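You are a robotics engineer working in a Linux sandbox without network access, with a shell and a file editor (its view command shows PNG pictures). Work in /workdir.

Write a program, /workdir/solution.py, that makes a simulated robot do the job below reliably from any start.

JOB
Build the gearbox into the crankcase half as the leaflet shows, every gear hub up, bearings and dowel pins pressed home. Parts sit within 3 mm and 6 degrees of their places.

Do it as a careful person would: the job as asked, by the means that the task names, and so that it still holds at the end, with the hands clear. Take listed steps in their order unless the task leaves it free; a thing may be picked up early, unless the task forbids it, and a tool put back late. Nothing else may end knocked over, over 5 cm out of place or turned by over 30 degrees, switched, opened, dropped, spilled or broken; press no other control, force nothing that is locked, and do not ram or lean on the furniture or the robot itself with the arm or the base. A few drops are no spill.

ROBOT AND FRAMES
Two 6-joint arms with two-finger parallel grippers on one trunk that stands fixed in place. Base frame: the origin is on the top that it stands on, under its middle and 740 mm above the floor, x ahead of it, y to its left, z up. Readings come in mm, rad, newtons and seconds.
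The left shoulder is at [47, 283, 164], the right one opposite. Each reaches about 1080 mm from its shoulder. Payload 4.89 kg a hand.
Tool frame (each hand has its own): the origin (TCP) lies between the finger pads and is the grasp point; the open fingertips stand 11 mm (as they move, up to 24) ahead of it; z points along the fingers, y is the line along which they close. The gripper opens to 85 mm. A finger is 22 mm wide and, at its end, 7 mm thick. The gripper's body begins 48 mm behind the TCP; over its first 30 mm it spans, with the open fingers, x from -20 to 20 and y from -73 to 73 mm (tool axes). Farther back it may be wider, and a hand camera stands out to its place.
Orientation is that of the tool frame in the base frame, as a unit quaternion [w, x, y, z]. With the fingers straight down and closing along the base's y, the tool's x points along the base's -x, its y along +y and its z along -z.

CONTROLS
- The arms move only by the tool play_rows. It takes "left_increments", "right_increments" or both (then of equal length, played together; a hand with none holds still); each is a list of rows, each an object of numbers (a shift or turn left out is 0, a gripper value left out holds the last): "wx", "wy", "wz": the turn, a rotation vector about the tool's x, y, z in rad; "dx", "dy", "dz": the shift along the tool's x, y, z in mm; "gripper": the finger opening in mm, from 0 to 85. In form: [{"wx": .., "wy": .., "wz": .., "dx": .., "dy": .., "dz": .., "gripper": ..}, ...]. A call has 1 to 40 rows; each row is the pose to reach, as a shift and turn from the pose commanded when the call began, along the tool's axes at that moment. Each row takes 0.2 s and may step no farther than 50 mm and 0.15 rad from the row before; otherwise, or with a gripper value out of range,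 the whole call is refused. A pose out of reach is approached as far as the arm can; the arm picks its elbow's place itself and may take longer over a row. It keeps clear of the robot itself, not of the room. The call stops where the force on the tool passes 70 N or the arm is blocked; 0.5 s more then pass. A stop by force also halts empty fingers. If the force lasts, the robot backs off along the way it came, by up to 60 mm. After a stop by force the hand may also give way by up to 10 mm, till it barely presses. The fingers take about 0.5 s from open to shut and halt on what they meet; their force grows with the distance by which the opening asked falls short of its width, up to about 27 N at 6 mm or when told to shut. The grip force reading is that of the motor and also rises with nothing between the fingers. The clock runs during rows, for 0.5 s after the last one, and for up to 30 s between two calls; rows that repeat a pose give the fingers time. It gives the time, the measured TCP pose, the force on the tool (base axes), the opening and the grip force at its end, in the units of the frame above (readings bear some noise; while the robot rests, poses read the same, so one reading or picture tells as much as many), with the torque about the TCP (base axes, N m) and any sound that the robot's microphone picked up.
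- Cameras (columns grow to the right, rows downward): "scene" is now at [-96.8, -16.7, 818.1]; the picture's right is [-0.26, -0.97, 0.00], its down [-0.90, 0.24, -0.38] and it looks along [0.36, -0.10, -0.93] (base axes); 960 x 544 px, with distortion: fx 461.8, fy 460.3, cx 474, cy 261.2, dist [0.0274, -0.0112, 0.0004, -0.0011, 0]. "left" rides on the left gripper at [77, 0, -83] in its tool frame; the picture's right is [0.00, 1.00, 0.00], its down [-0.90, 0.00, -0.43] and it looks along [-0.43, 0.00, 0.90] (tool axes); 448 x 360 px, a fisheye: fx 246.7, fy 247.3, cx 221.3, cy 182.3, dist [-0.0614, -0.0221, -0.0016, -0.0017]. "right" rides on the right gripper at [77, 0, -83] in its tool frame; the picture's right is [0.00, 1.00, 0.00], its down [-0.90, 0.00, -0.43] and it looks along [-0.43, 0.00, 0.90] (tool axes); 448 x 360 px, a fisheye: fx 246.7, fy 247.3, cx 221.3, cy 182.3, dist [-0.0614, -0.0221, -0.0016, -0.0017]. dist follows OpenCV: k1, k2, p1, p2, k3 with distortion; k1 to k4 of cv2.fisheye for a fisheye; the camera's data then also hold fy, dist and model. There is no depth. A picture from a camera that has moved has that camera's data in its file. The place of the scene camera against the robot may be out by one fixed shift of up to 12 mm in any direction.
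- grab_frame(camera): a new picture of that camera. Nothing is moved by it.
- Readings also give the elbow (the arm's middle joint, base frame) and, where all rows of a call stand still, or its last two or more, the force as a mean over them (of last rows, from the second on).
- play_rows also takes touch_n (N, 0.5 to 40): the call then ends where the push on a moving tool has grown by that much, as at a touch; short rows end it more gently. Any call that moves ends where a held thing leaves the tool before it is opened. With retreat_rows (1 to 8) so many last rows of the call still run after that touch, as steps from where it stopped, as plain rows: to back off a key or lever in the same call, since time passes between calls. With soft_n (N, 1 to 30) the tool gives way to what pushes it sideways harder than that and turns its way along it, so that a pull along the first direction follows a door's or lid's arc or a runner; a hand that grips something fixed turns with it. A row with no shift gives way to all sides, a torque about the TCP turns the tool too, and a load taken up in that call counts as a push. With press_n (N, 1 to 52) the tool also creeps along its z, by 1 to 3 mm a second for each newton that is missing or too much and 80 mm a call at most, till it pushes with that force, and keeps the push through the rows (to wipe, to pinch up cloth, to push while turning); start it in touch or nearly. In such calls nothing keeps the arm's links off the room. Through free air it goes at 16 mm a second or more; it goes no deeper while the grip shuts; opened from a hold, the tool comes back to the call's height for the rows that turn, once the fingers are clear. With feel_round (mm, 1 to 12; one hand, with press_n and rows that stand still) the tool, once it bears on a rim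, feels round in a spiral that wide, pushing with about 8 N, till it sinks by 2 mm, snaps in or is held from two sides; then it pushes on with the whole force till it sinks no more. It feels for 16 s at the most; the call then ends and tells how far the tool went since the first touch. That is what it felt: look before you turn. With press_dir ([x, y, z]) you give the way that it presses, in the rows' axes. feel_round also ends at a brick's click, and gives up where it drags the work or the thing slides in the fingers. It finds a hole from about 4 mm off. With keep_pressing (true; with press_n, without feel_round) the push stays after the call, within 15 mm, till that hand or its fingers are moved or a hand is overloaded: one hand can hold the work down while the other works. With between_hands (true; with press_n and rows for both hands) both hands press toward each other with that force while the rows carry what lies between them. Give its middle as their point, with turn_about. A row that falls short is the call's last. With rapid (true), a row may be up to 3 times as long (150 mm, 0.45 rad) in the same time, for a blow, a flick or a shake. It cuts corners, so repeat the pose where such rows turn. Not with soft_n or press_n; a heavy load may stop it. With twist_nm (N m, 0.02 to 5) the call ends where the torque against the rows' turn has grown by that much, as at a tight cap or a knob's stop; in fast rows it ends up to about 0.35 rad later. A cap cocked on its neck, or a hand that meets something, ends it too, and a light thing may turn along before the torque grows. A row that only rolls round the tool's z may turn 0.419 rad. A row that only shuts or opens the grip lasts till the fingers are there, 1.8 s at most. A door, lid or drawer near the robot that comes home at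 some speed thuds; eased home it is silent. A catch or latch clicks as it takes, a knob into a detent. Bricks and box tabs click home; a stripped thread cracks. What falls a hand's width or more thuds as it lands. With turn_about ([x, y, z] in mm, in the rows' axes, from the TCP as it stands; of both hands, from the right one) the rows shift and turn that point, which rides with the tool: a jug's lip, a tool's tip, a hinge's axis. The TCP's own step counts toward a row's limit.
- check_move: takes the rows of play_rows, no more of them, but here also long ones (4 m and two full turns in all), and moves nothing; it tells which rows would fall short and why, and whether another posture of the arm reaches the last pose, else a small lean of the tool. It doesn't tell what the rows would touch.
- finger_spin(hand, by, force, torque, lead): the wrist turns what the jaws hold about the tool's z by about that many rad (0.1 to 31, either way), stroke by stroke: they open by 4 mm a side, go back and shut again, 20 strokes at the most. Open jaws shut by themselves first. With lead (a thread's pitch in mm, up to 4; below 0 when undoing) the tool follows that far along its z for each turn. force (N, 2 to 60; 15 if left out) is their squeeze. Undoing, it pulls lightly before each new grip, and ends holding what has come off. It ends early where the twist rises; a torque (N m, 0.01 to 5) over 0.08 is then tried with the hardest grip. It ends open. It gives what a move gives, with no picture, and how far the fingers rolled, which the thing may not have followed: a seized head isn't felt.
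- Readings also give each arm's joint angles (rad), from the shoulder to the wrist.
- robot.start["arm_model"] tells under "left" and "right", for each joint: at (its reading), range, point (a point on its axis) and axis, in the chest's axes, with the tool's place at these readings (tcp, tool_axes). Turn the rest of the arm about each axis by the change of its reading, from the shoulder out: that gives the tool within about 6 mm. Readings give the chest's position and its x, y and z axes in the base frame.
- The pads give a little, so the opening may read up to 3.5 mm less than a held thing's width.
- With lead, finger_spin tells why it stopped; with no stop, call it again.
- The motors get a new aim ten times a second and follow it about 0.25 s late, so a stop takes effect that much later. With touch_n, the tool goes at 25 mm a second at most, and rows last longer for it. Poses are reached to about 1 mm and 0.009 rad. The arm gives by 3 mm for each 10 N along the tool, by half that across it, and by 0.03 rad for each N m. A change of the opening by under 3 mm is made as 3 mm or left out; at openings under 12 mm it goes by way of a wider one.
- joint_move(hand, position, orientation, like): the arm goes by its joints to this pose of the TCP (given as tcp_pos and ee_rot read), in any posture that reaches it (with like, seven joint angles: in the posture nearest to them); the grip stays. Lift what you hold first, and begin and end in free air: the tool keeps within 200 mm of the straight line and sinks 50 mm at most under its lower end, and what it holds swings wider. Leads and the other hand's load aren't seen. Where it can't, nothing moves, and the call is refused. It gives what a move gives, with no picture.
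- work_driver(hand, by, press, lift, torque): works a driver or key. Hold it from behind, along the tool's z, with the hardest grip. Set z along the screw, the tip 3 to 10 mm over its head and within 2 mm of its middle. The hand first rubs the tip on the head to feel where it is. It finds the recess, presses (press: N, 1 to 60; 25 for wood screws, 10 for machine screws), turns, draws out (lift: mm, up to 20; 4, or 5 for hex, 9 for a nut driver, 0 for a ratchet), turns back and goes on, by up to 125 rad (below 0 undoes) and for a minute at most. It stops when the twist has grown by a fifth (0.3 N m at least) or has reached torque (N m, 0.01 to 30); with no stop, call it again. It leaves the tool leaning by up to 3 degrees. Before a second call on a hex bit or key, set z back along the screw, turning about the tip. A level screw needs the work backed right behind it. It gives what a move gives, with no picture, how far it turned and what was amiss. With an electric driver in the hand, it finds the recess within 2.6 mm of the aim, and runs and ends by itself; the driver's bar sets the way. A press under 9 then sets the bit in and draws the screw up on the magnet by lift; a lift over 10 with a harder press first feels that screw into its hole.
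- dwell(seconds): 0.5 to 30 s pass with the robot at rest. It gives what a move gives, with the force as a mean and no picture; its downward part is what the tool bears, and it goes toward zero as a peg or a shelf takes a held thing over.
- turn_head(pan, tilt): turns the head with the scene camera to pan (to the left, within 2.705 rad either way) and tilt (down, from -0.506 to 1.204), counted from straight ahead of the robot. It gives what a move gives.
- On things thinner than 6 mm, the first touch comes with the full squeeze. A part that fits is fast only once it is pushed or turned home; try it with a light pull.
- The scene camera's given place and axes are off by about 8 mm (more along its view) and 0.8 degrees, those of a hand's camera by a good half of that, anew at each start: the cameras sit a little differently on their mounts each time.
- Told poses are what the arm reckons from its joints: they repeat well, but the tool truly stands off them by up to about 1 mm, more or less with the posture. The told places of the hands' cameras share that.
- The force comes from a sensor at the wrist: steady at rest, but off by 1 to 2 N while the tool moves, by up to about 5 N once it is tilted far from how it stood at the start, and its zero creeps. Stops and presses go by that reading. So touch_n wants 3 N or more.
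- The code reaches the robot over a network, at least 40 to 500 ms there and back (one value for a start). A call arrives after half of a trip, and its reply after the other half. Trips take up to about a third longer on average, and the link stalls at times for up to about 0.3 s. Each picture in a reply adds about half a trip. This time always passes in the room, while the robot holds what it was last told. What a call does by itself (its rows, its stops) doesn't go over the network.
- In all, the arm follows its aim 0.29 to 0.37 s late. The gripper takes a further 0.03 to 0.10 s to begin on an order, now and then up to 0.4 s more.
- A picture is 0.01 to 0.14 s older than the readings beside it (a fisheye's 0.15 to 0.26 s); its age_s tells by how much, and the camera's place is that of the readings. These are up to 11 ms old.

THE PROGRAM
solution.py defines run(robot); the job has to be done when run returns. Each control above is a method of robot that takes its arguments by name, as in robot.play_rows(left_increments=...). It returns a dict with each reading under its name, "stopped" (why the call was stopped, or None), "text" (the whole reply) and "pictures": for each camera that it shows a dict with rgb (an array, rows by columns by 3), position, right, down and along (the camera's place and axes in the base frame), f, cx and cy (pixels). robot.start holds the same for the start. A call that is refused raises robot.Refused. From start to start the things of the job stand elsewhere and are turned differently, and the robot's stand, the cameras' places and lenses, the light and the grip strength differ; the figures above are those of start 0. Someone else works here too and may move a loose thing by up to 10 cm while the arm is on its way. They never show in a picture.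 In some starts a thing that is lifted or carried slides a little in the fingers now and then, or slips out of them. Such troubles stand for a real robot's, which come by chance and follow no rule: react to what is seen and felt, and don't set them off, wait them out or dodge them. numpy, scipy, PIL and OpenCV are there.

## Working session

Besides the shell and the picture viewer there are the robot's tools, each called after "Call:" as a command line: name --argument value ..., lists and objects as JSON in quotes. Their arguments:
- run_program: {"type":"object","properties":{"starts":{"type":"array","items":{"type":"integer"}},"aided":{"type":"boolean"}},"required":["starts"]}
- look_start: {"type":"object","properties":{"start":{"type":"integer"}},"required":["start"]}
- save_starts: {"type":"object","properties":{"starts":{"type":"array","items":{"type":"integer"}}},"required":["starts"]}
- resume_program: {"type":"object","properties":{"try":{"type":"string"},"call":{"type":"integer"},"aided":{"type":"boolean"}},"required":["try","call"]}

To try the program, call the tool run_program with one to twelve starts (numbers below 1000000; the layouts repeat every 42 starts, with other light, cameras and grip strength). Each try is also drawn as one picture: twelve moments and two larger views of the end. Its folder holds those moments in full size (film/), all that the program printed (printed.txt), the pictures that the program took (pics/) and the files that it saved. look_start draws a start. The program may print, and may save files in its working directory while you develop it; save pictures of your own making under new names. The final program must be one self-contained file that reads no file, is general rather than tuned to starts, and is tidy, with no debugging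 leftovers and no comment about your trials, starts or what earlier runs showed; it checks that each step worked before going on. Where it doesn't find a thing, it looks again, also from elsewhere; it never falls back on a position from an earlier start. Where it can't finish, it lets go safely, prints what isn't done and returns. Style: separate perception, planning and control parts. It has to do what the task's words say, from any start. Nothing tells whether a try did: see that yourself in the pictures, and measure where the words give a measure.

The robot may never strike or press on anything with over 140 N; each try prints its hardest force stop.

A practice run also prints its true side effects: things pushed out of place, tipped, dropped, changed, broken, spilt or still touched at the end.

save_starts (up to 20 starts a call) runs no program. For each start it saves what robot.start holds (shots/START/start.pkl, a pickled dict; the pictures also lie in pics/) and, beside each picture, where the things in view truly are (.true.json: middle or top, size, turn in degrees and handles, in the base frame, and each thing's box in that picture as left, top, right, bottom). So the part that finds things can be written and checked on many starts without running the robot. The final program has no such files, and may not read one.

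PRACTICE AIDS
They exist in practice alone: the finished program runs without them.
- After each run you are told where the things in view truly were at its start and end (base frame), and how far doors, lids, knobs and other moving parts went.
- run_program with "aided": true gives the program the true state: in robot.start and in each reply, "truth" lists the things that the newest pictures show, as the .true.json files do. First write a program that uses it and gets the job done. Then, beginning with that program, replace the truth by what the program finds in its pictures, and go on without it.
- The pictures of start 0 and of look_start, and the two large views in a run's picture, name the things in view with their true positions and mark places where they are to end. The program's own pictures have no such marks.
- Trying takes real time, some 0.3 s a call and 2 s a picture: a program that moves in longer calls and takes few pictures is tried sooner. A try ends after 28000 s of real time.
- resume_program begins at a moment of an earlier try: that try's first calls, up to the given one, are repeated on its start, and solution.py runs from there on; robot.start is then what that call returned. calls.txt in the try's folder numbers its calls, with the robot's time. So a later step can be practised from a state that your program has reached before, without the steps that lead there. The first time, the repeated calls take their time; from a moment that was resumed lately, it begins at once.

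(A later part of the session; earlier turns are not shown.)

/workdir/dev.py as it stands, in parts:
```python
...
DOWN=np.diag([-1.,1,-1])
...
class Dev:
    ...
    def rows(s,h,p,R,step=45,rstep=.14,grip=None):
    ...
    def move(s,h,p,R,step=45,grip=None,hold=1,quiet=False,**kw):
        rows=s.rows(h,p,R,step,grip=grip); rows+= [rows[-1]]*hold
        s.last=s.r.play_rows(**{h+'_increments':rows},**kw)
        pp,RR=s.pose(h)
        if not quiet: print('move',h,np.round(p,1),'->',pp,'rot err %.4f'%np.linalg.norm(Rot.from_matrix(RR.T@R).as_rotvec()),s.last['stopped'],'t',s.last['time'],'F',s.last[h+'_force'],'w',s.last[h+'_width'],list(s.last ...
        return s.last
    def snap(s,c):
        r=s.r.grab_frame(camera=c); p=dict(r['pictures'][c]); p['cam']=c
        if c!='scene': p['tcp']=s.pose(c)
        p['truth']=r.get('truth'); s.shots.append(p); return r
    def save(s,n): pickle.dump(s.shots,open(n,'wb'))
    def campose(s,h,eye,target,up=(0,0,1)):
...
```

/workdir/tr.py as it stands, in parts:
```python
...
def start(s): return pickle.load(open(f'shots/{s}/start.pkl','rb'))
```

View /workdir/v/l0.png

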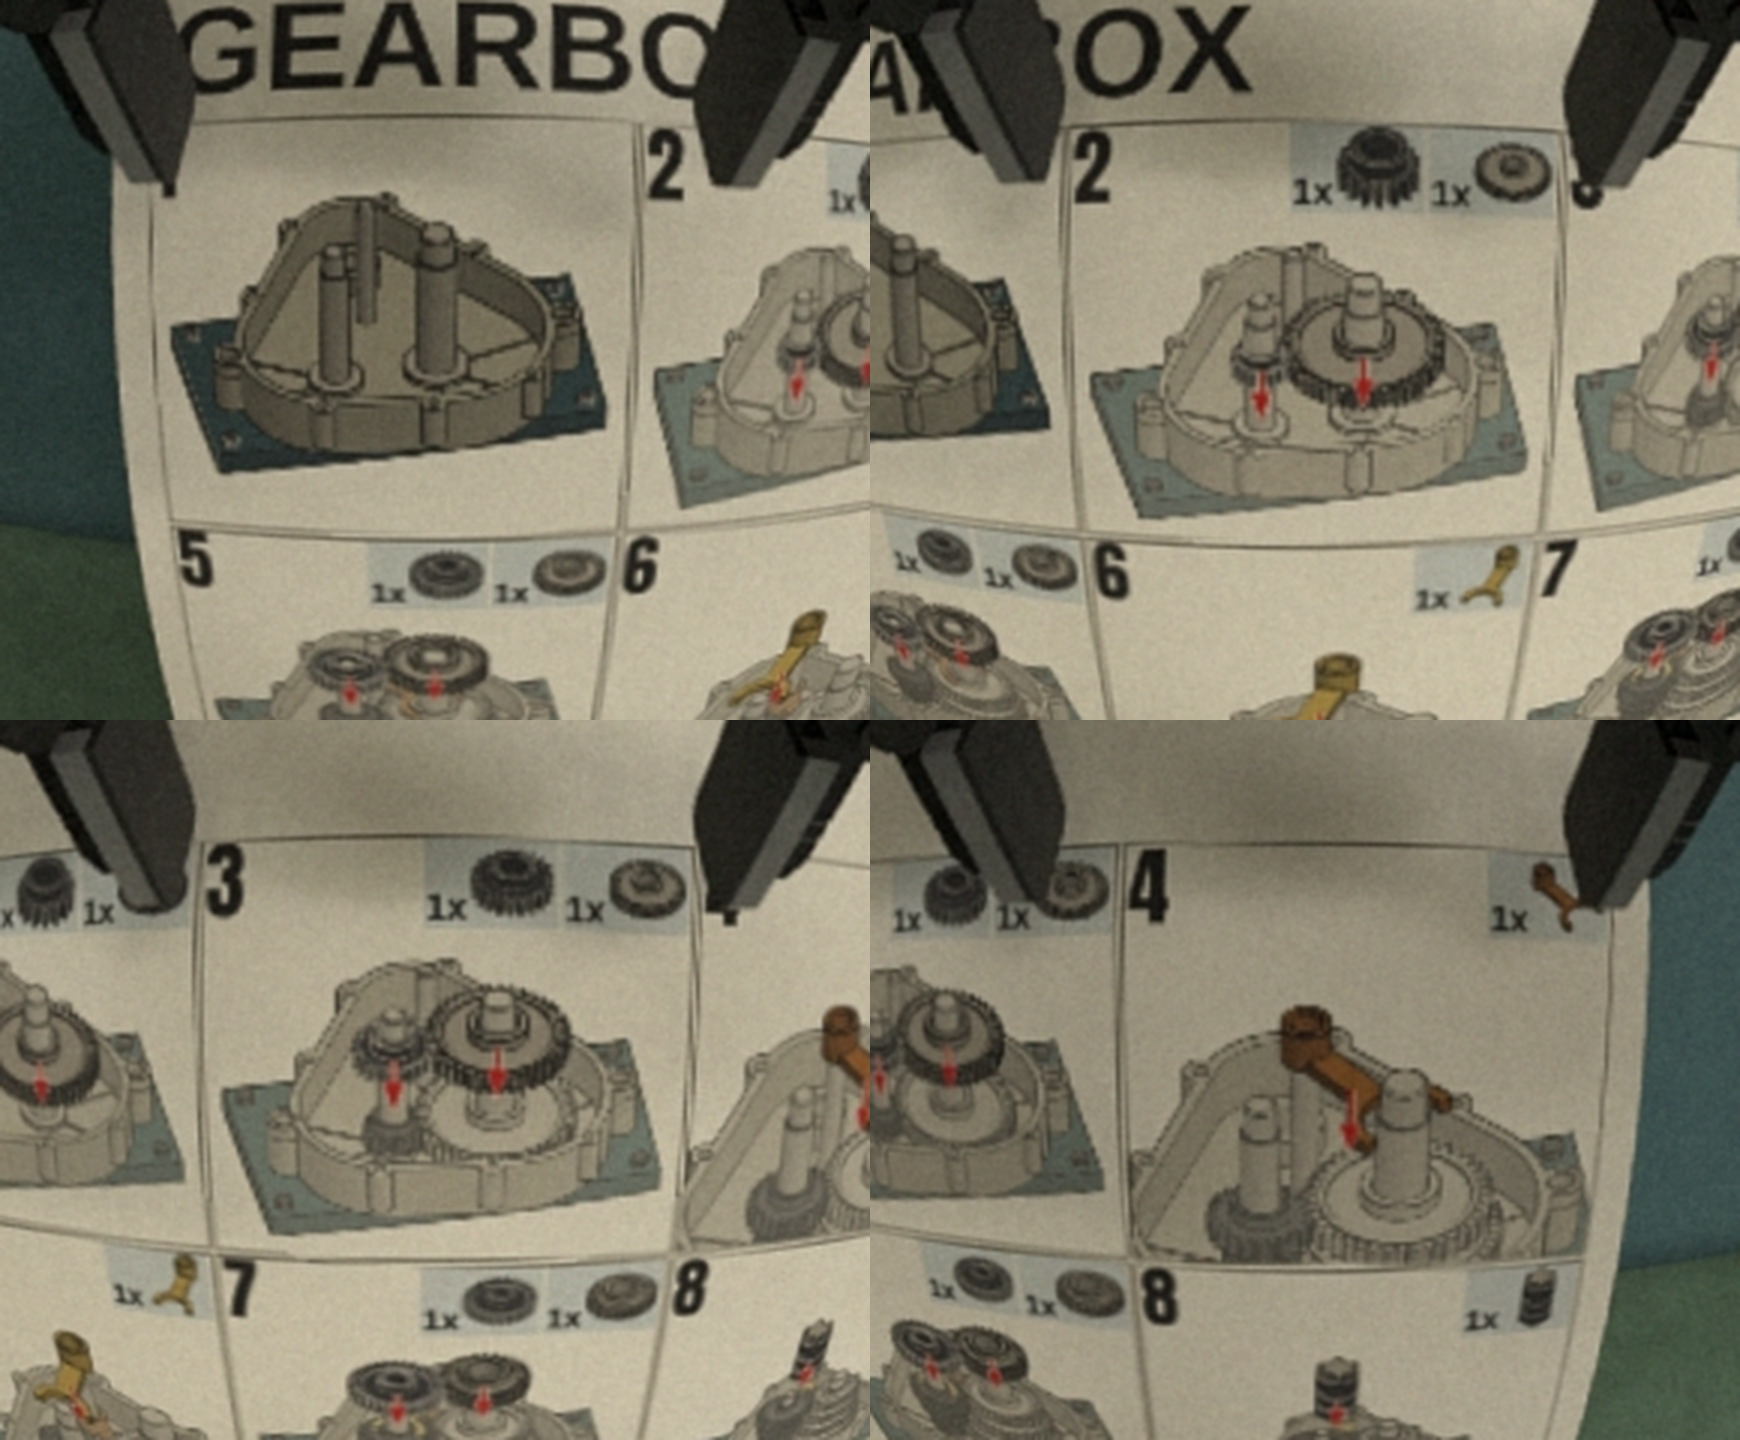

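View /workdir/v/l1.png

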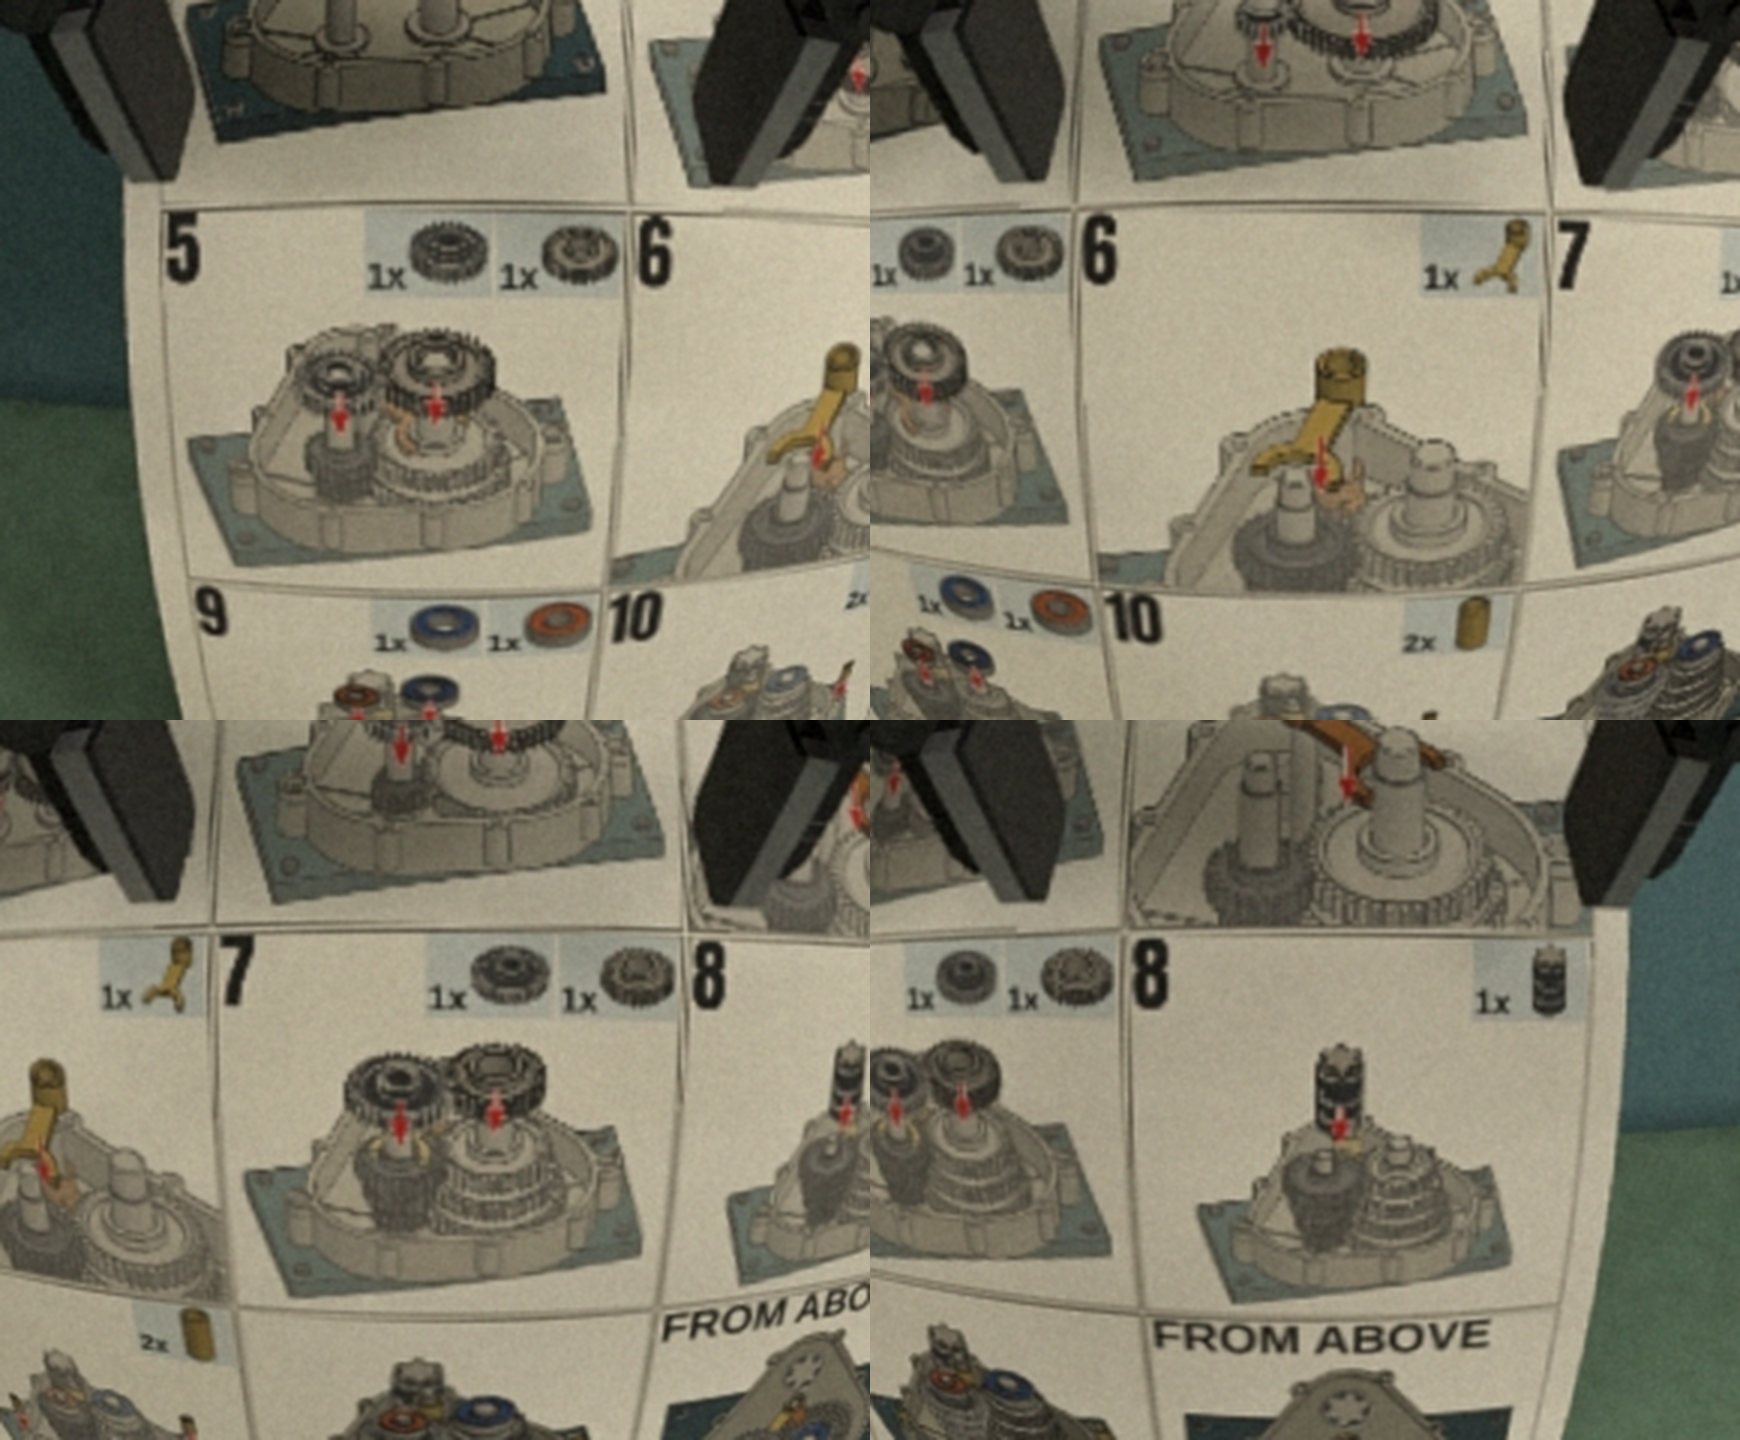

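View /workdir/v/l2.png

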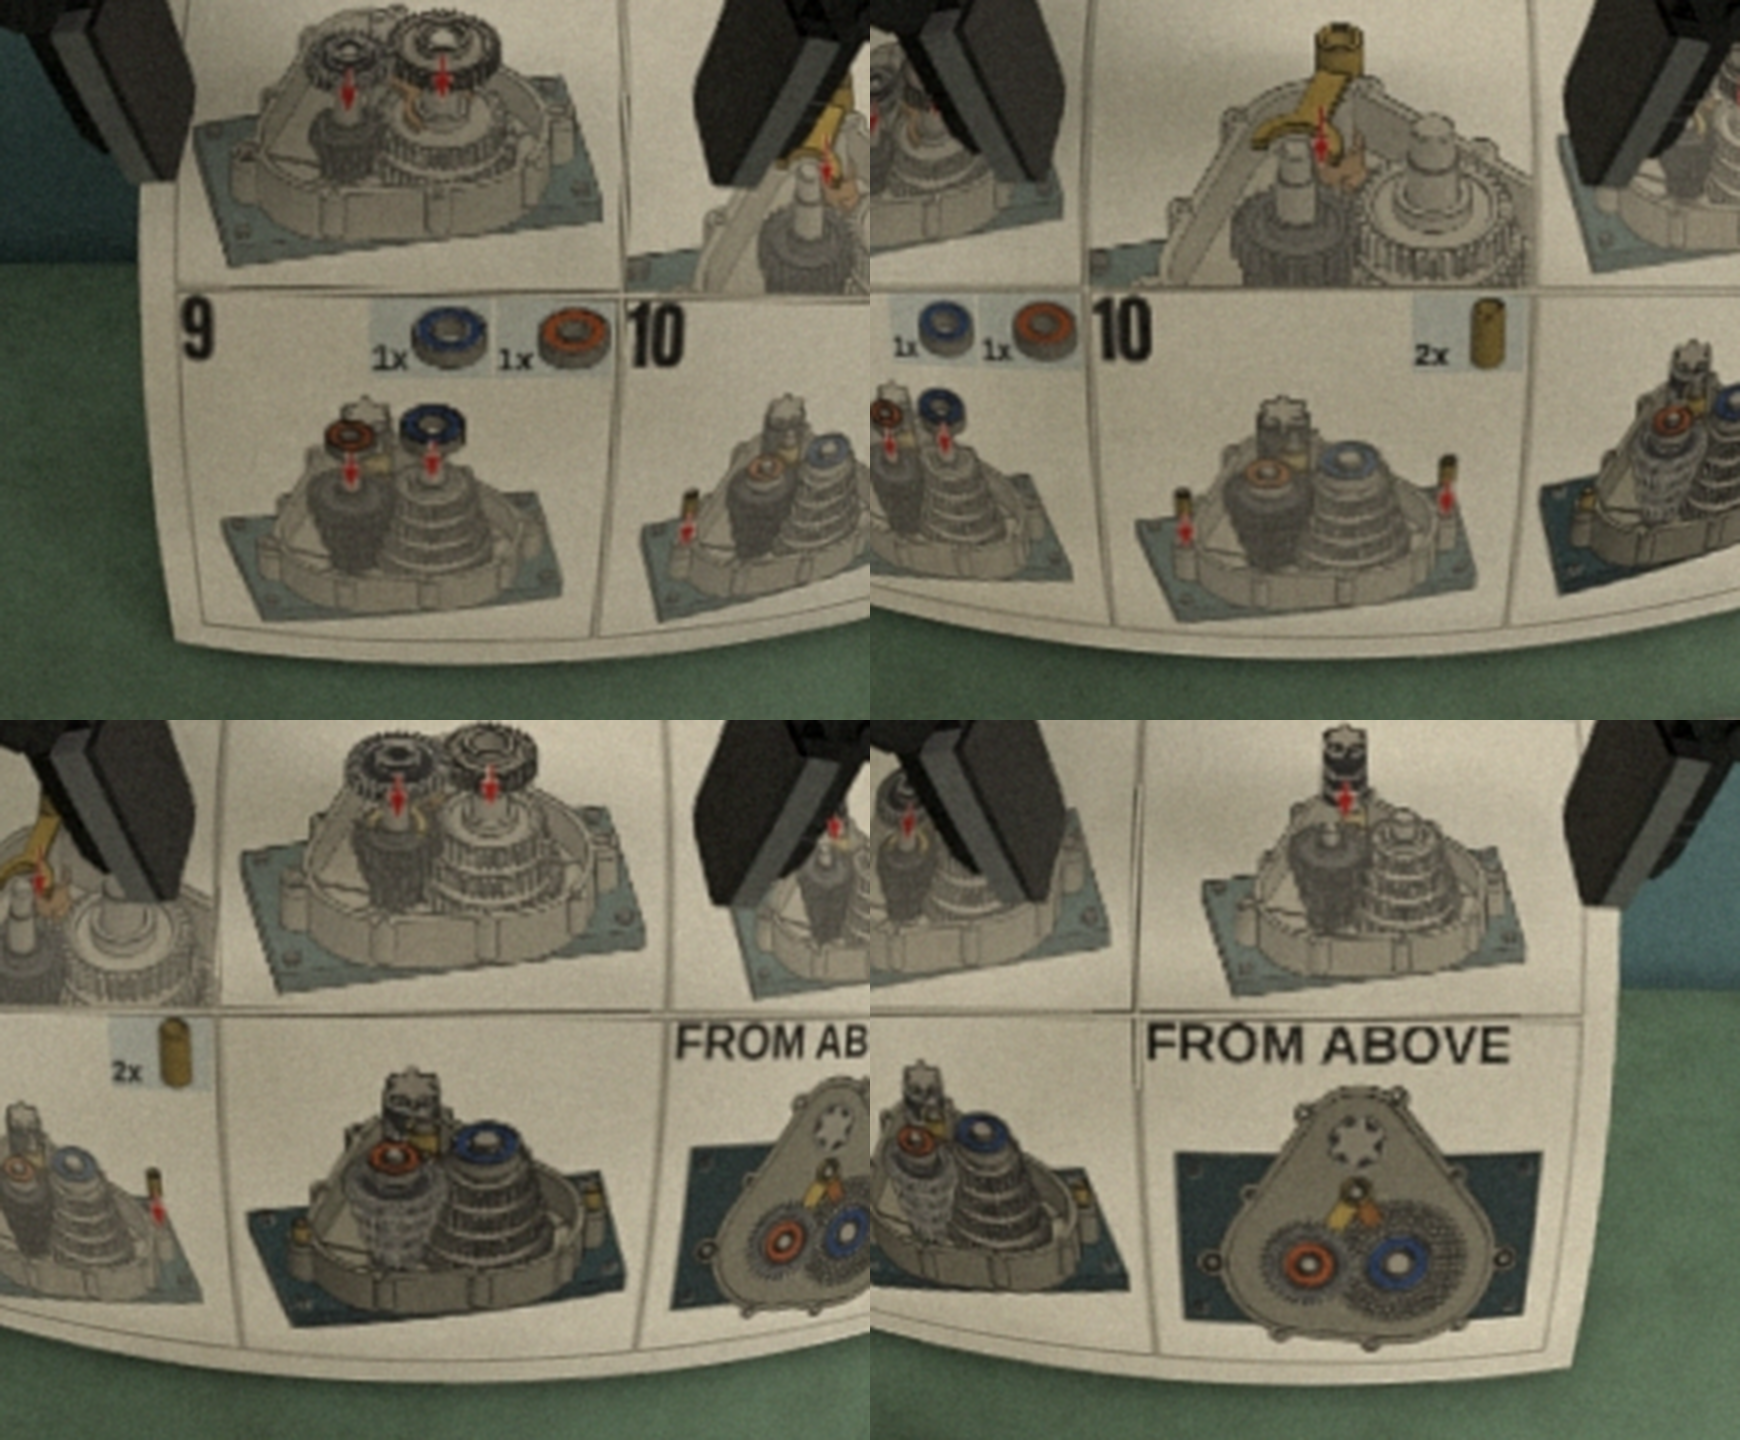

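```bash
cd /workdir
cat >> dev.py <<'E'
def axes(p): 
    M=np.array([p['right'],p['down'],p['along']],float); U,_,V=np.linalg.svd(M); return U@V
def project(p,X):
    X=np.asarray(X,float); c=(X-p['position'])@axes(p).T; k=p['dist']
    if p['model']=='fisheye':
        r=np.hypot(c[...,0],c[...,1])+1e-9; t=np.arctan2(r,c[...,2]); t2=t*t
        s=t*(1+t2*(k[0]+t2*(k[1]+t2*(k[2]+t2*k[3]))))/r; x,y=c[...,0]*s,c[...,1]*s
    else:
        a,b=c[...,0]/c[...,2],c[...,1]/c[...,2]; r2=a*a+b*b; g=1+r2*(k[0]+r2*(k[1]+r2*k[4]))
        x=a*g+2*k[2]*a*b+k[3]*(r2+2*a*a); y=b*g+k[2]*(r2+2*b*b)+2*k[3]*a*b
    return np.stack([p['f']*x+p['cx'],p['fy']*y+p['cy']],-1)
def ray(p,uv):
    uv=np.asarray(uv,float).reshape(-1,1,2); K=np.array([[p['f'],0,p['cx']],[0,p['fy'],p['cy']],[0,0,1]])
    n=(cv2.fisheye.undistortPoints(uv,K,np.array(p['dist'],float)) if p['model']=='fisheye' else cv2.undistortPoints(uv,K,np.array(p['dist'],float))).reshape(-1,2)
    d=np.c_[n,np.ones(len(n))]@axes(p); return d/np.linalg.norm(d,axis=1,keepdims=True)
def onplane(p,uv,z):
    d=ray(p,uv); return p['position']+d*((z-p['position'][2])/d[:,2:3])
def ortho(p,c,half,res,z):
    hx,hy=(half,half) if np.isscalar(half) else half
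    xs=c[0]+hx-np.arange(int(2*hx/res)+1)*res; ys=c[1]+hy-np.arange(int(2*hy/res)+1)*res
    X,Y=np.meshgrid(xs,ys,indexing='ij'); uv=project(p,np.stack([X,Y,X*0+z],-1)).astype(np.float32)
    return cv2.remap(p['rgb'],uv[...,0],uv[...,1],cv2.INTER_CUBIC)[...,::-1].copy()
E
python3 -c "
from dev import *; from tr import *
p=start(0)['pictures']['scene']
f=lambda x,y:(220+x/3.5,y/3.5)
print(onplane(p,[f(668,1057),f(1006,970)],50)); print(onplane(p,[f(476,795)],20));print(onplane(p,[f(830,1340)],20))
"
cat > solution.py <<'E'
import sys; sys.path.insert(0,'/workdir')
from dev import *
def run(robot):
    d=Dev(robot)
    d.move('right',[450,-400,350],DOWN)
    d.move('left',[330,244,330],DOWN)
    c=np.array([190,-30,50.])
    def look(t,dist,az,el,up=None):
        e=np.array([np.cos(az)*np.cos(el),np.sin(az)*np.cos(el),np.sin(el)])
        p,R=d.campose('left',t+e*dist,t,up=up if up is not None else (-np.cos(az),-np.sin(az),0))
        d.move('left',p,R,hold=2); d.snap('left')
    D=np.pi/180
    d.move('left',[300,0,250],DOWN)
    for az,el,dist in [(180,90,260),(180,90,190),(180,65,200),(135,65,200),(90,65,200),(90,90,190),(90,45,200),(135,45,200),(90,65,200),(45,65,200),(0,65,200),(0,90,190),(45,65,200),(90,90,190),(180,90,260)]:
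        look(c,dist,az*D,el*D)
    for t in [[317,50,8],[350,120,10],[278,108,5],[228,144,8],[327,195,9],[372,306,9],[349,-59,6],[245,-202,9],[271,-326,9]]:
        if t[1]<-100: continue
        look(np.array(t,float),150,np.pi,90*D); look(np.array(t,float),150,np.pi,50*D)
    d.move('left',[400,200,300],DOWN)
    for eye,t in [([420,200,330],[0,0,150]),([420,200,330],[0,0,500]),([420,200,330],[60,-420,200])]:
        p,R=d.campose('left',np.array(eye,float),t,up=(0,0,-1))
        print(robot.check_move(left_increments=d.rows('left',p,R))['text'])
    d.save('case.pkl')
E
```

```text
[[ 157.98784523   28.95572468   50.        ]
 [ 159.29965072 -145.58316545   50.        ]]
[[341.86770428 101.31587497  20.        ]]
[[  8.92895841 -15.38853212  20.        ]]
```

Call:
run_program --starts '[0]'

```text
start 0: the program ran to its end; ended at 103 s after 65 calls; force stops 0; side effects: none; picture: runs/006_start0/film.png
truly, at the start (base frame, mm): smallest black gear middle [245.0, -202.0, 9.0], turned 96.0 degrees; largest silver gear middle [14.0, -277.0, 9.0], turned -99.0 degrees; small black gear middle [327.0, 195.0, 9.0], turned 175.0 degrees; large silver gear middle [122.0, -187.0, 9.0], turned -46.0 degrees; large black gear middle [64.0, 73.0, 9.0], turned 165.0 degrees; small silver gear middle [221.0, -470.0, 9.0], turned 125.0 degrees; largest black gear middle [372.0, 306.0, 9.0], turned -77.0 degrees; smallest silver gear middle [271.0, -326.0, 9.0], turned 36.0 degrees; wide shift fork middle [317.0, 50.0, 8.0], turned -166.0 degrees; narrow shift fork middle [228.0, 144.0, 8.0], turned 90.0 degrees; shift drum middle [125.0, 252.0, 35.0], turned 169.0 degrees; small ball bearing middle [114.0, 191.0, 5.0], turned -64.0 degrees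; large ball bearing middle [349.0, -59.0, 6.0], turned 113.0 degrees; dowel pin middle [304.0, 279.0, 5.0], turned 36.0 degrees; dowel pin middle [278.0, 108.0, 5.0], turned 79.0 degrees; gearbox leaflet middle [502.0, -7.0, 133.0], turned -90.0 degrees
truly, at the end (base frame, mm): smallest black gear middle [245.0, -202.0, 9.0], turned 96.0 degrees; largest silver gear middle [14.0, -277.0, 9.0], turned -99.0 degrees; small black gear middle [327.0, 195.0, 9.0], turned 175.0 degrees; large silver gear middle [122.0, -187.0, 9.0], turned -46.0 degrees; large black gear middle [64.0, 73.0, 9.0], turned 165.0 degrees; small silver gear middle [221.0, -470.0, 9.0], turned 125.0 degrees; largest black gear middle [372.0, 306.0, 9.0], turned -77.0 degrees; smallest silver gear middle [271.0, -326.0, 9.0], turned 36.0 degrees; wide shift fork middle [317.0, 50.0, 8.0], turned -166.0 degrees; narrow shift fork middle [228.0, 144.0, 8.0], turned 90.0 degrees; shift drum middle [125.0, 252.0, 35.0], turned 169.0 degrees; small ball bearing middle [114.0, 191.0, 5.0], turned -64.0 degrees; large ball bearing middle [349.0, -59.0, 6.0], turned 113.0 degrees; dowel pin middle [304.0, 279.0, 5.0], turned 36.0 degrees; dowel pin middle [278.0, 108.0, 5.0], turned 79.0 degrees; gearbox leaflet middle [504.0, -14.0, 133.0], turned -90.0 degrees
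t 29.9 F [0.4, -0.2, 0.5] w 85.2 []
move left [190.  -21.8 147.6] -> [189.8 -20.9 147.4] rot err 0.0060 None t 33.3 F [-0.3, 0.3, -0.4] w 85.2 []
move left [195.8 -24.2 147.6] -> [195.9 -24.7 147.3] rot err 0.0039 None t 36.5 F [-0.1, 0.1, 0.0] w 85.2 []
move left [198.2 -30.  147.6] -> [198. -30. 148.] rot err 0.0047 None t 39.8 F [0.2, -0.4, 0.0] w 85.2 []
move left [156.2 -30.  131.9] -> [156.8 -30.1 132.6] rot err 0.0027 None t 42.8 F [1.1, -0.7, 0.0] w 85.2 []
move left [195.8 -24.2 147.6] -> [195.9 -24.1 146.5] rot err 0.0025 None t 46.2 F [-0.4, 0.0, 0.0] w 85.2 []
move left [190.  -63.8 131.9] -> [189.7 -64.  132.2] rot err 0.0078 None t 49.7 F [0.1, -0.8, -0.6] w 85.2 []
move left [223.8 -30.  201.9] -> [223.7 -29.5 201.7] rot err 0.0041 None t 54.2 F [-0.8, 1.3, 0.6] w 85.2 []
move left [350.8  50.   49.9] -> [350.7  49.4  49.5] rot err 0.0021 None t 57.2 F [-0.9, 1.0, 0.9] w 85.2 []
move left [315.9  50.   61.8] -> [316.1  50.   61.9] rot err 0.0040 None t 60.4 F [0.6, -0.6, 0.1] w 85.2 []
move left [383.8 120.   51.9] -> [382.8 120.   53.6] rot err 0.0104 None t 63.4 F [-4.6, -0.4, 2.2] w 85.2 []
move left [348.9 120.   63.8] -> [350.  120.4  62.4] rot err 0.0095 None t 66.5 F [0.9, -0.3, -0.2] w 85.2 []
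move left [311.8 108.   46.9] -> [312.3 107.8  47.9] rot err 0.0026 None t 69.5 F [-1.0, 1.7, 0.7] w 85.2 []
move left [276.9 108.   58.8] -> [277.3 108.3  58.3] rot err 0.0063 None t 72.5 F [0.9, -0.8, -0.1] w 85.2 []
move left [261.8 144.   49.9] -> [260.8 143.4  49.8] rot err 0.0085 None t 75.6 F [-0.4, 1.1, 0.2] w 85.2 []
move left [226.9 144.   61.8] -> [226.9 144.1  62.4] rot err 0.0075 None t 78.7 F [1.0, -0.6, -0.3] w 85.2 []
move left [360.8 195.   50.9] -> [361.4 194.8  50.1] rot err 0.0075 None t 81.8 F [-1.1, 1.3, 0.4] w 85.2 []
move left [325.9 195.   62.8] -> [325.7 194.4  63.8] rot err 0.0070 None t 84.8 F [0.6, -0.7, -0.1] w 85.2 []
move left [405.8 306.   50.9] -> [405.8 306.1  50.9] rot err 0.0045 None t 87.8 F [-0.9, 1.1, 0.9] w 85.2 []
move left [370.9 306.   62.8] -> [371.4 306.6  63.3] rot err 0.0071 None t 90.9 F [0.4, -0.4, -0.3] w 85.2 []
move left [382.8 -59.   47.9] -> [379.6 -59.9  47.1] rot err 0.0099 None t 94.8 F [-4.3, 3.6, 3.5] w 85.2 []
move left [347.9 -59.   59.8] -> [350.1 -58.4  60.2] rot err 0.0129 None t 97.9 F [0.5, -0.4, -0.6] w 85.2 []
move left [400 200 300] -> [400.  199.3 299.7] rot err 0.0049 None t 101.4 F [0.2, 0.0, 0.0] w 85.2 []
every row is in reach
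every row is in reach
every row is in reach
```

```bash
cd /workdir; python3 -c "
import pickle,cv2,numpy as np
S=pickle.load(open('runs/006_start0/case.pkl','rb'))
up=lambda s,k=2:cv2.resize(np.clip(s['rgb'][...,::-1]*1.5,0,255).astype(np.uint8),None,fx=k,fy=k,interpolation=cv2.INTER_CUBIC)
a=[up(S[i]) for i in (1,2,6,10)]
cv2.imwrite('v/a.png',np.vstack([np.hstack(a[:2]),np.hstack(a[2:])]))
a=[cv2.resize(np.clip(S[i]['rgb'][112:252,141:301,::-1]*1.5,0,255).astype(np.uint8),None,fx=2.5,fy=2.5,interpolation=cv2.INTER_CUBIC) for i in range(15,29)]
a+=[a[0]*0]*2
cv2.imwrite('v/b.png',np.vstack([np.hstack(a[4*i:4*i+4]) for i in range(4)]))
"
```

```text
(no output)
```

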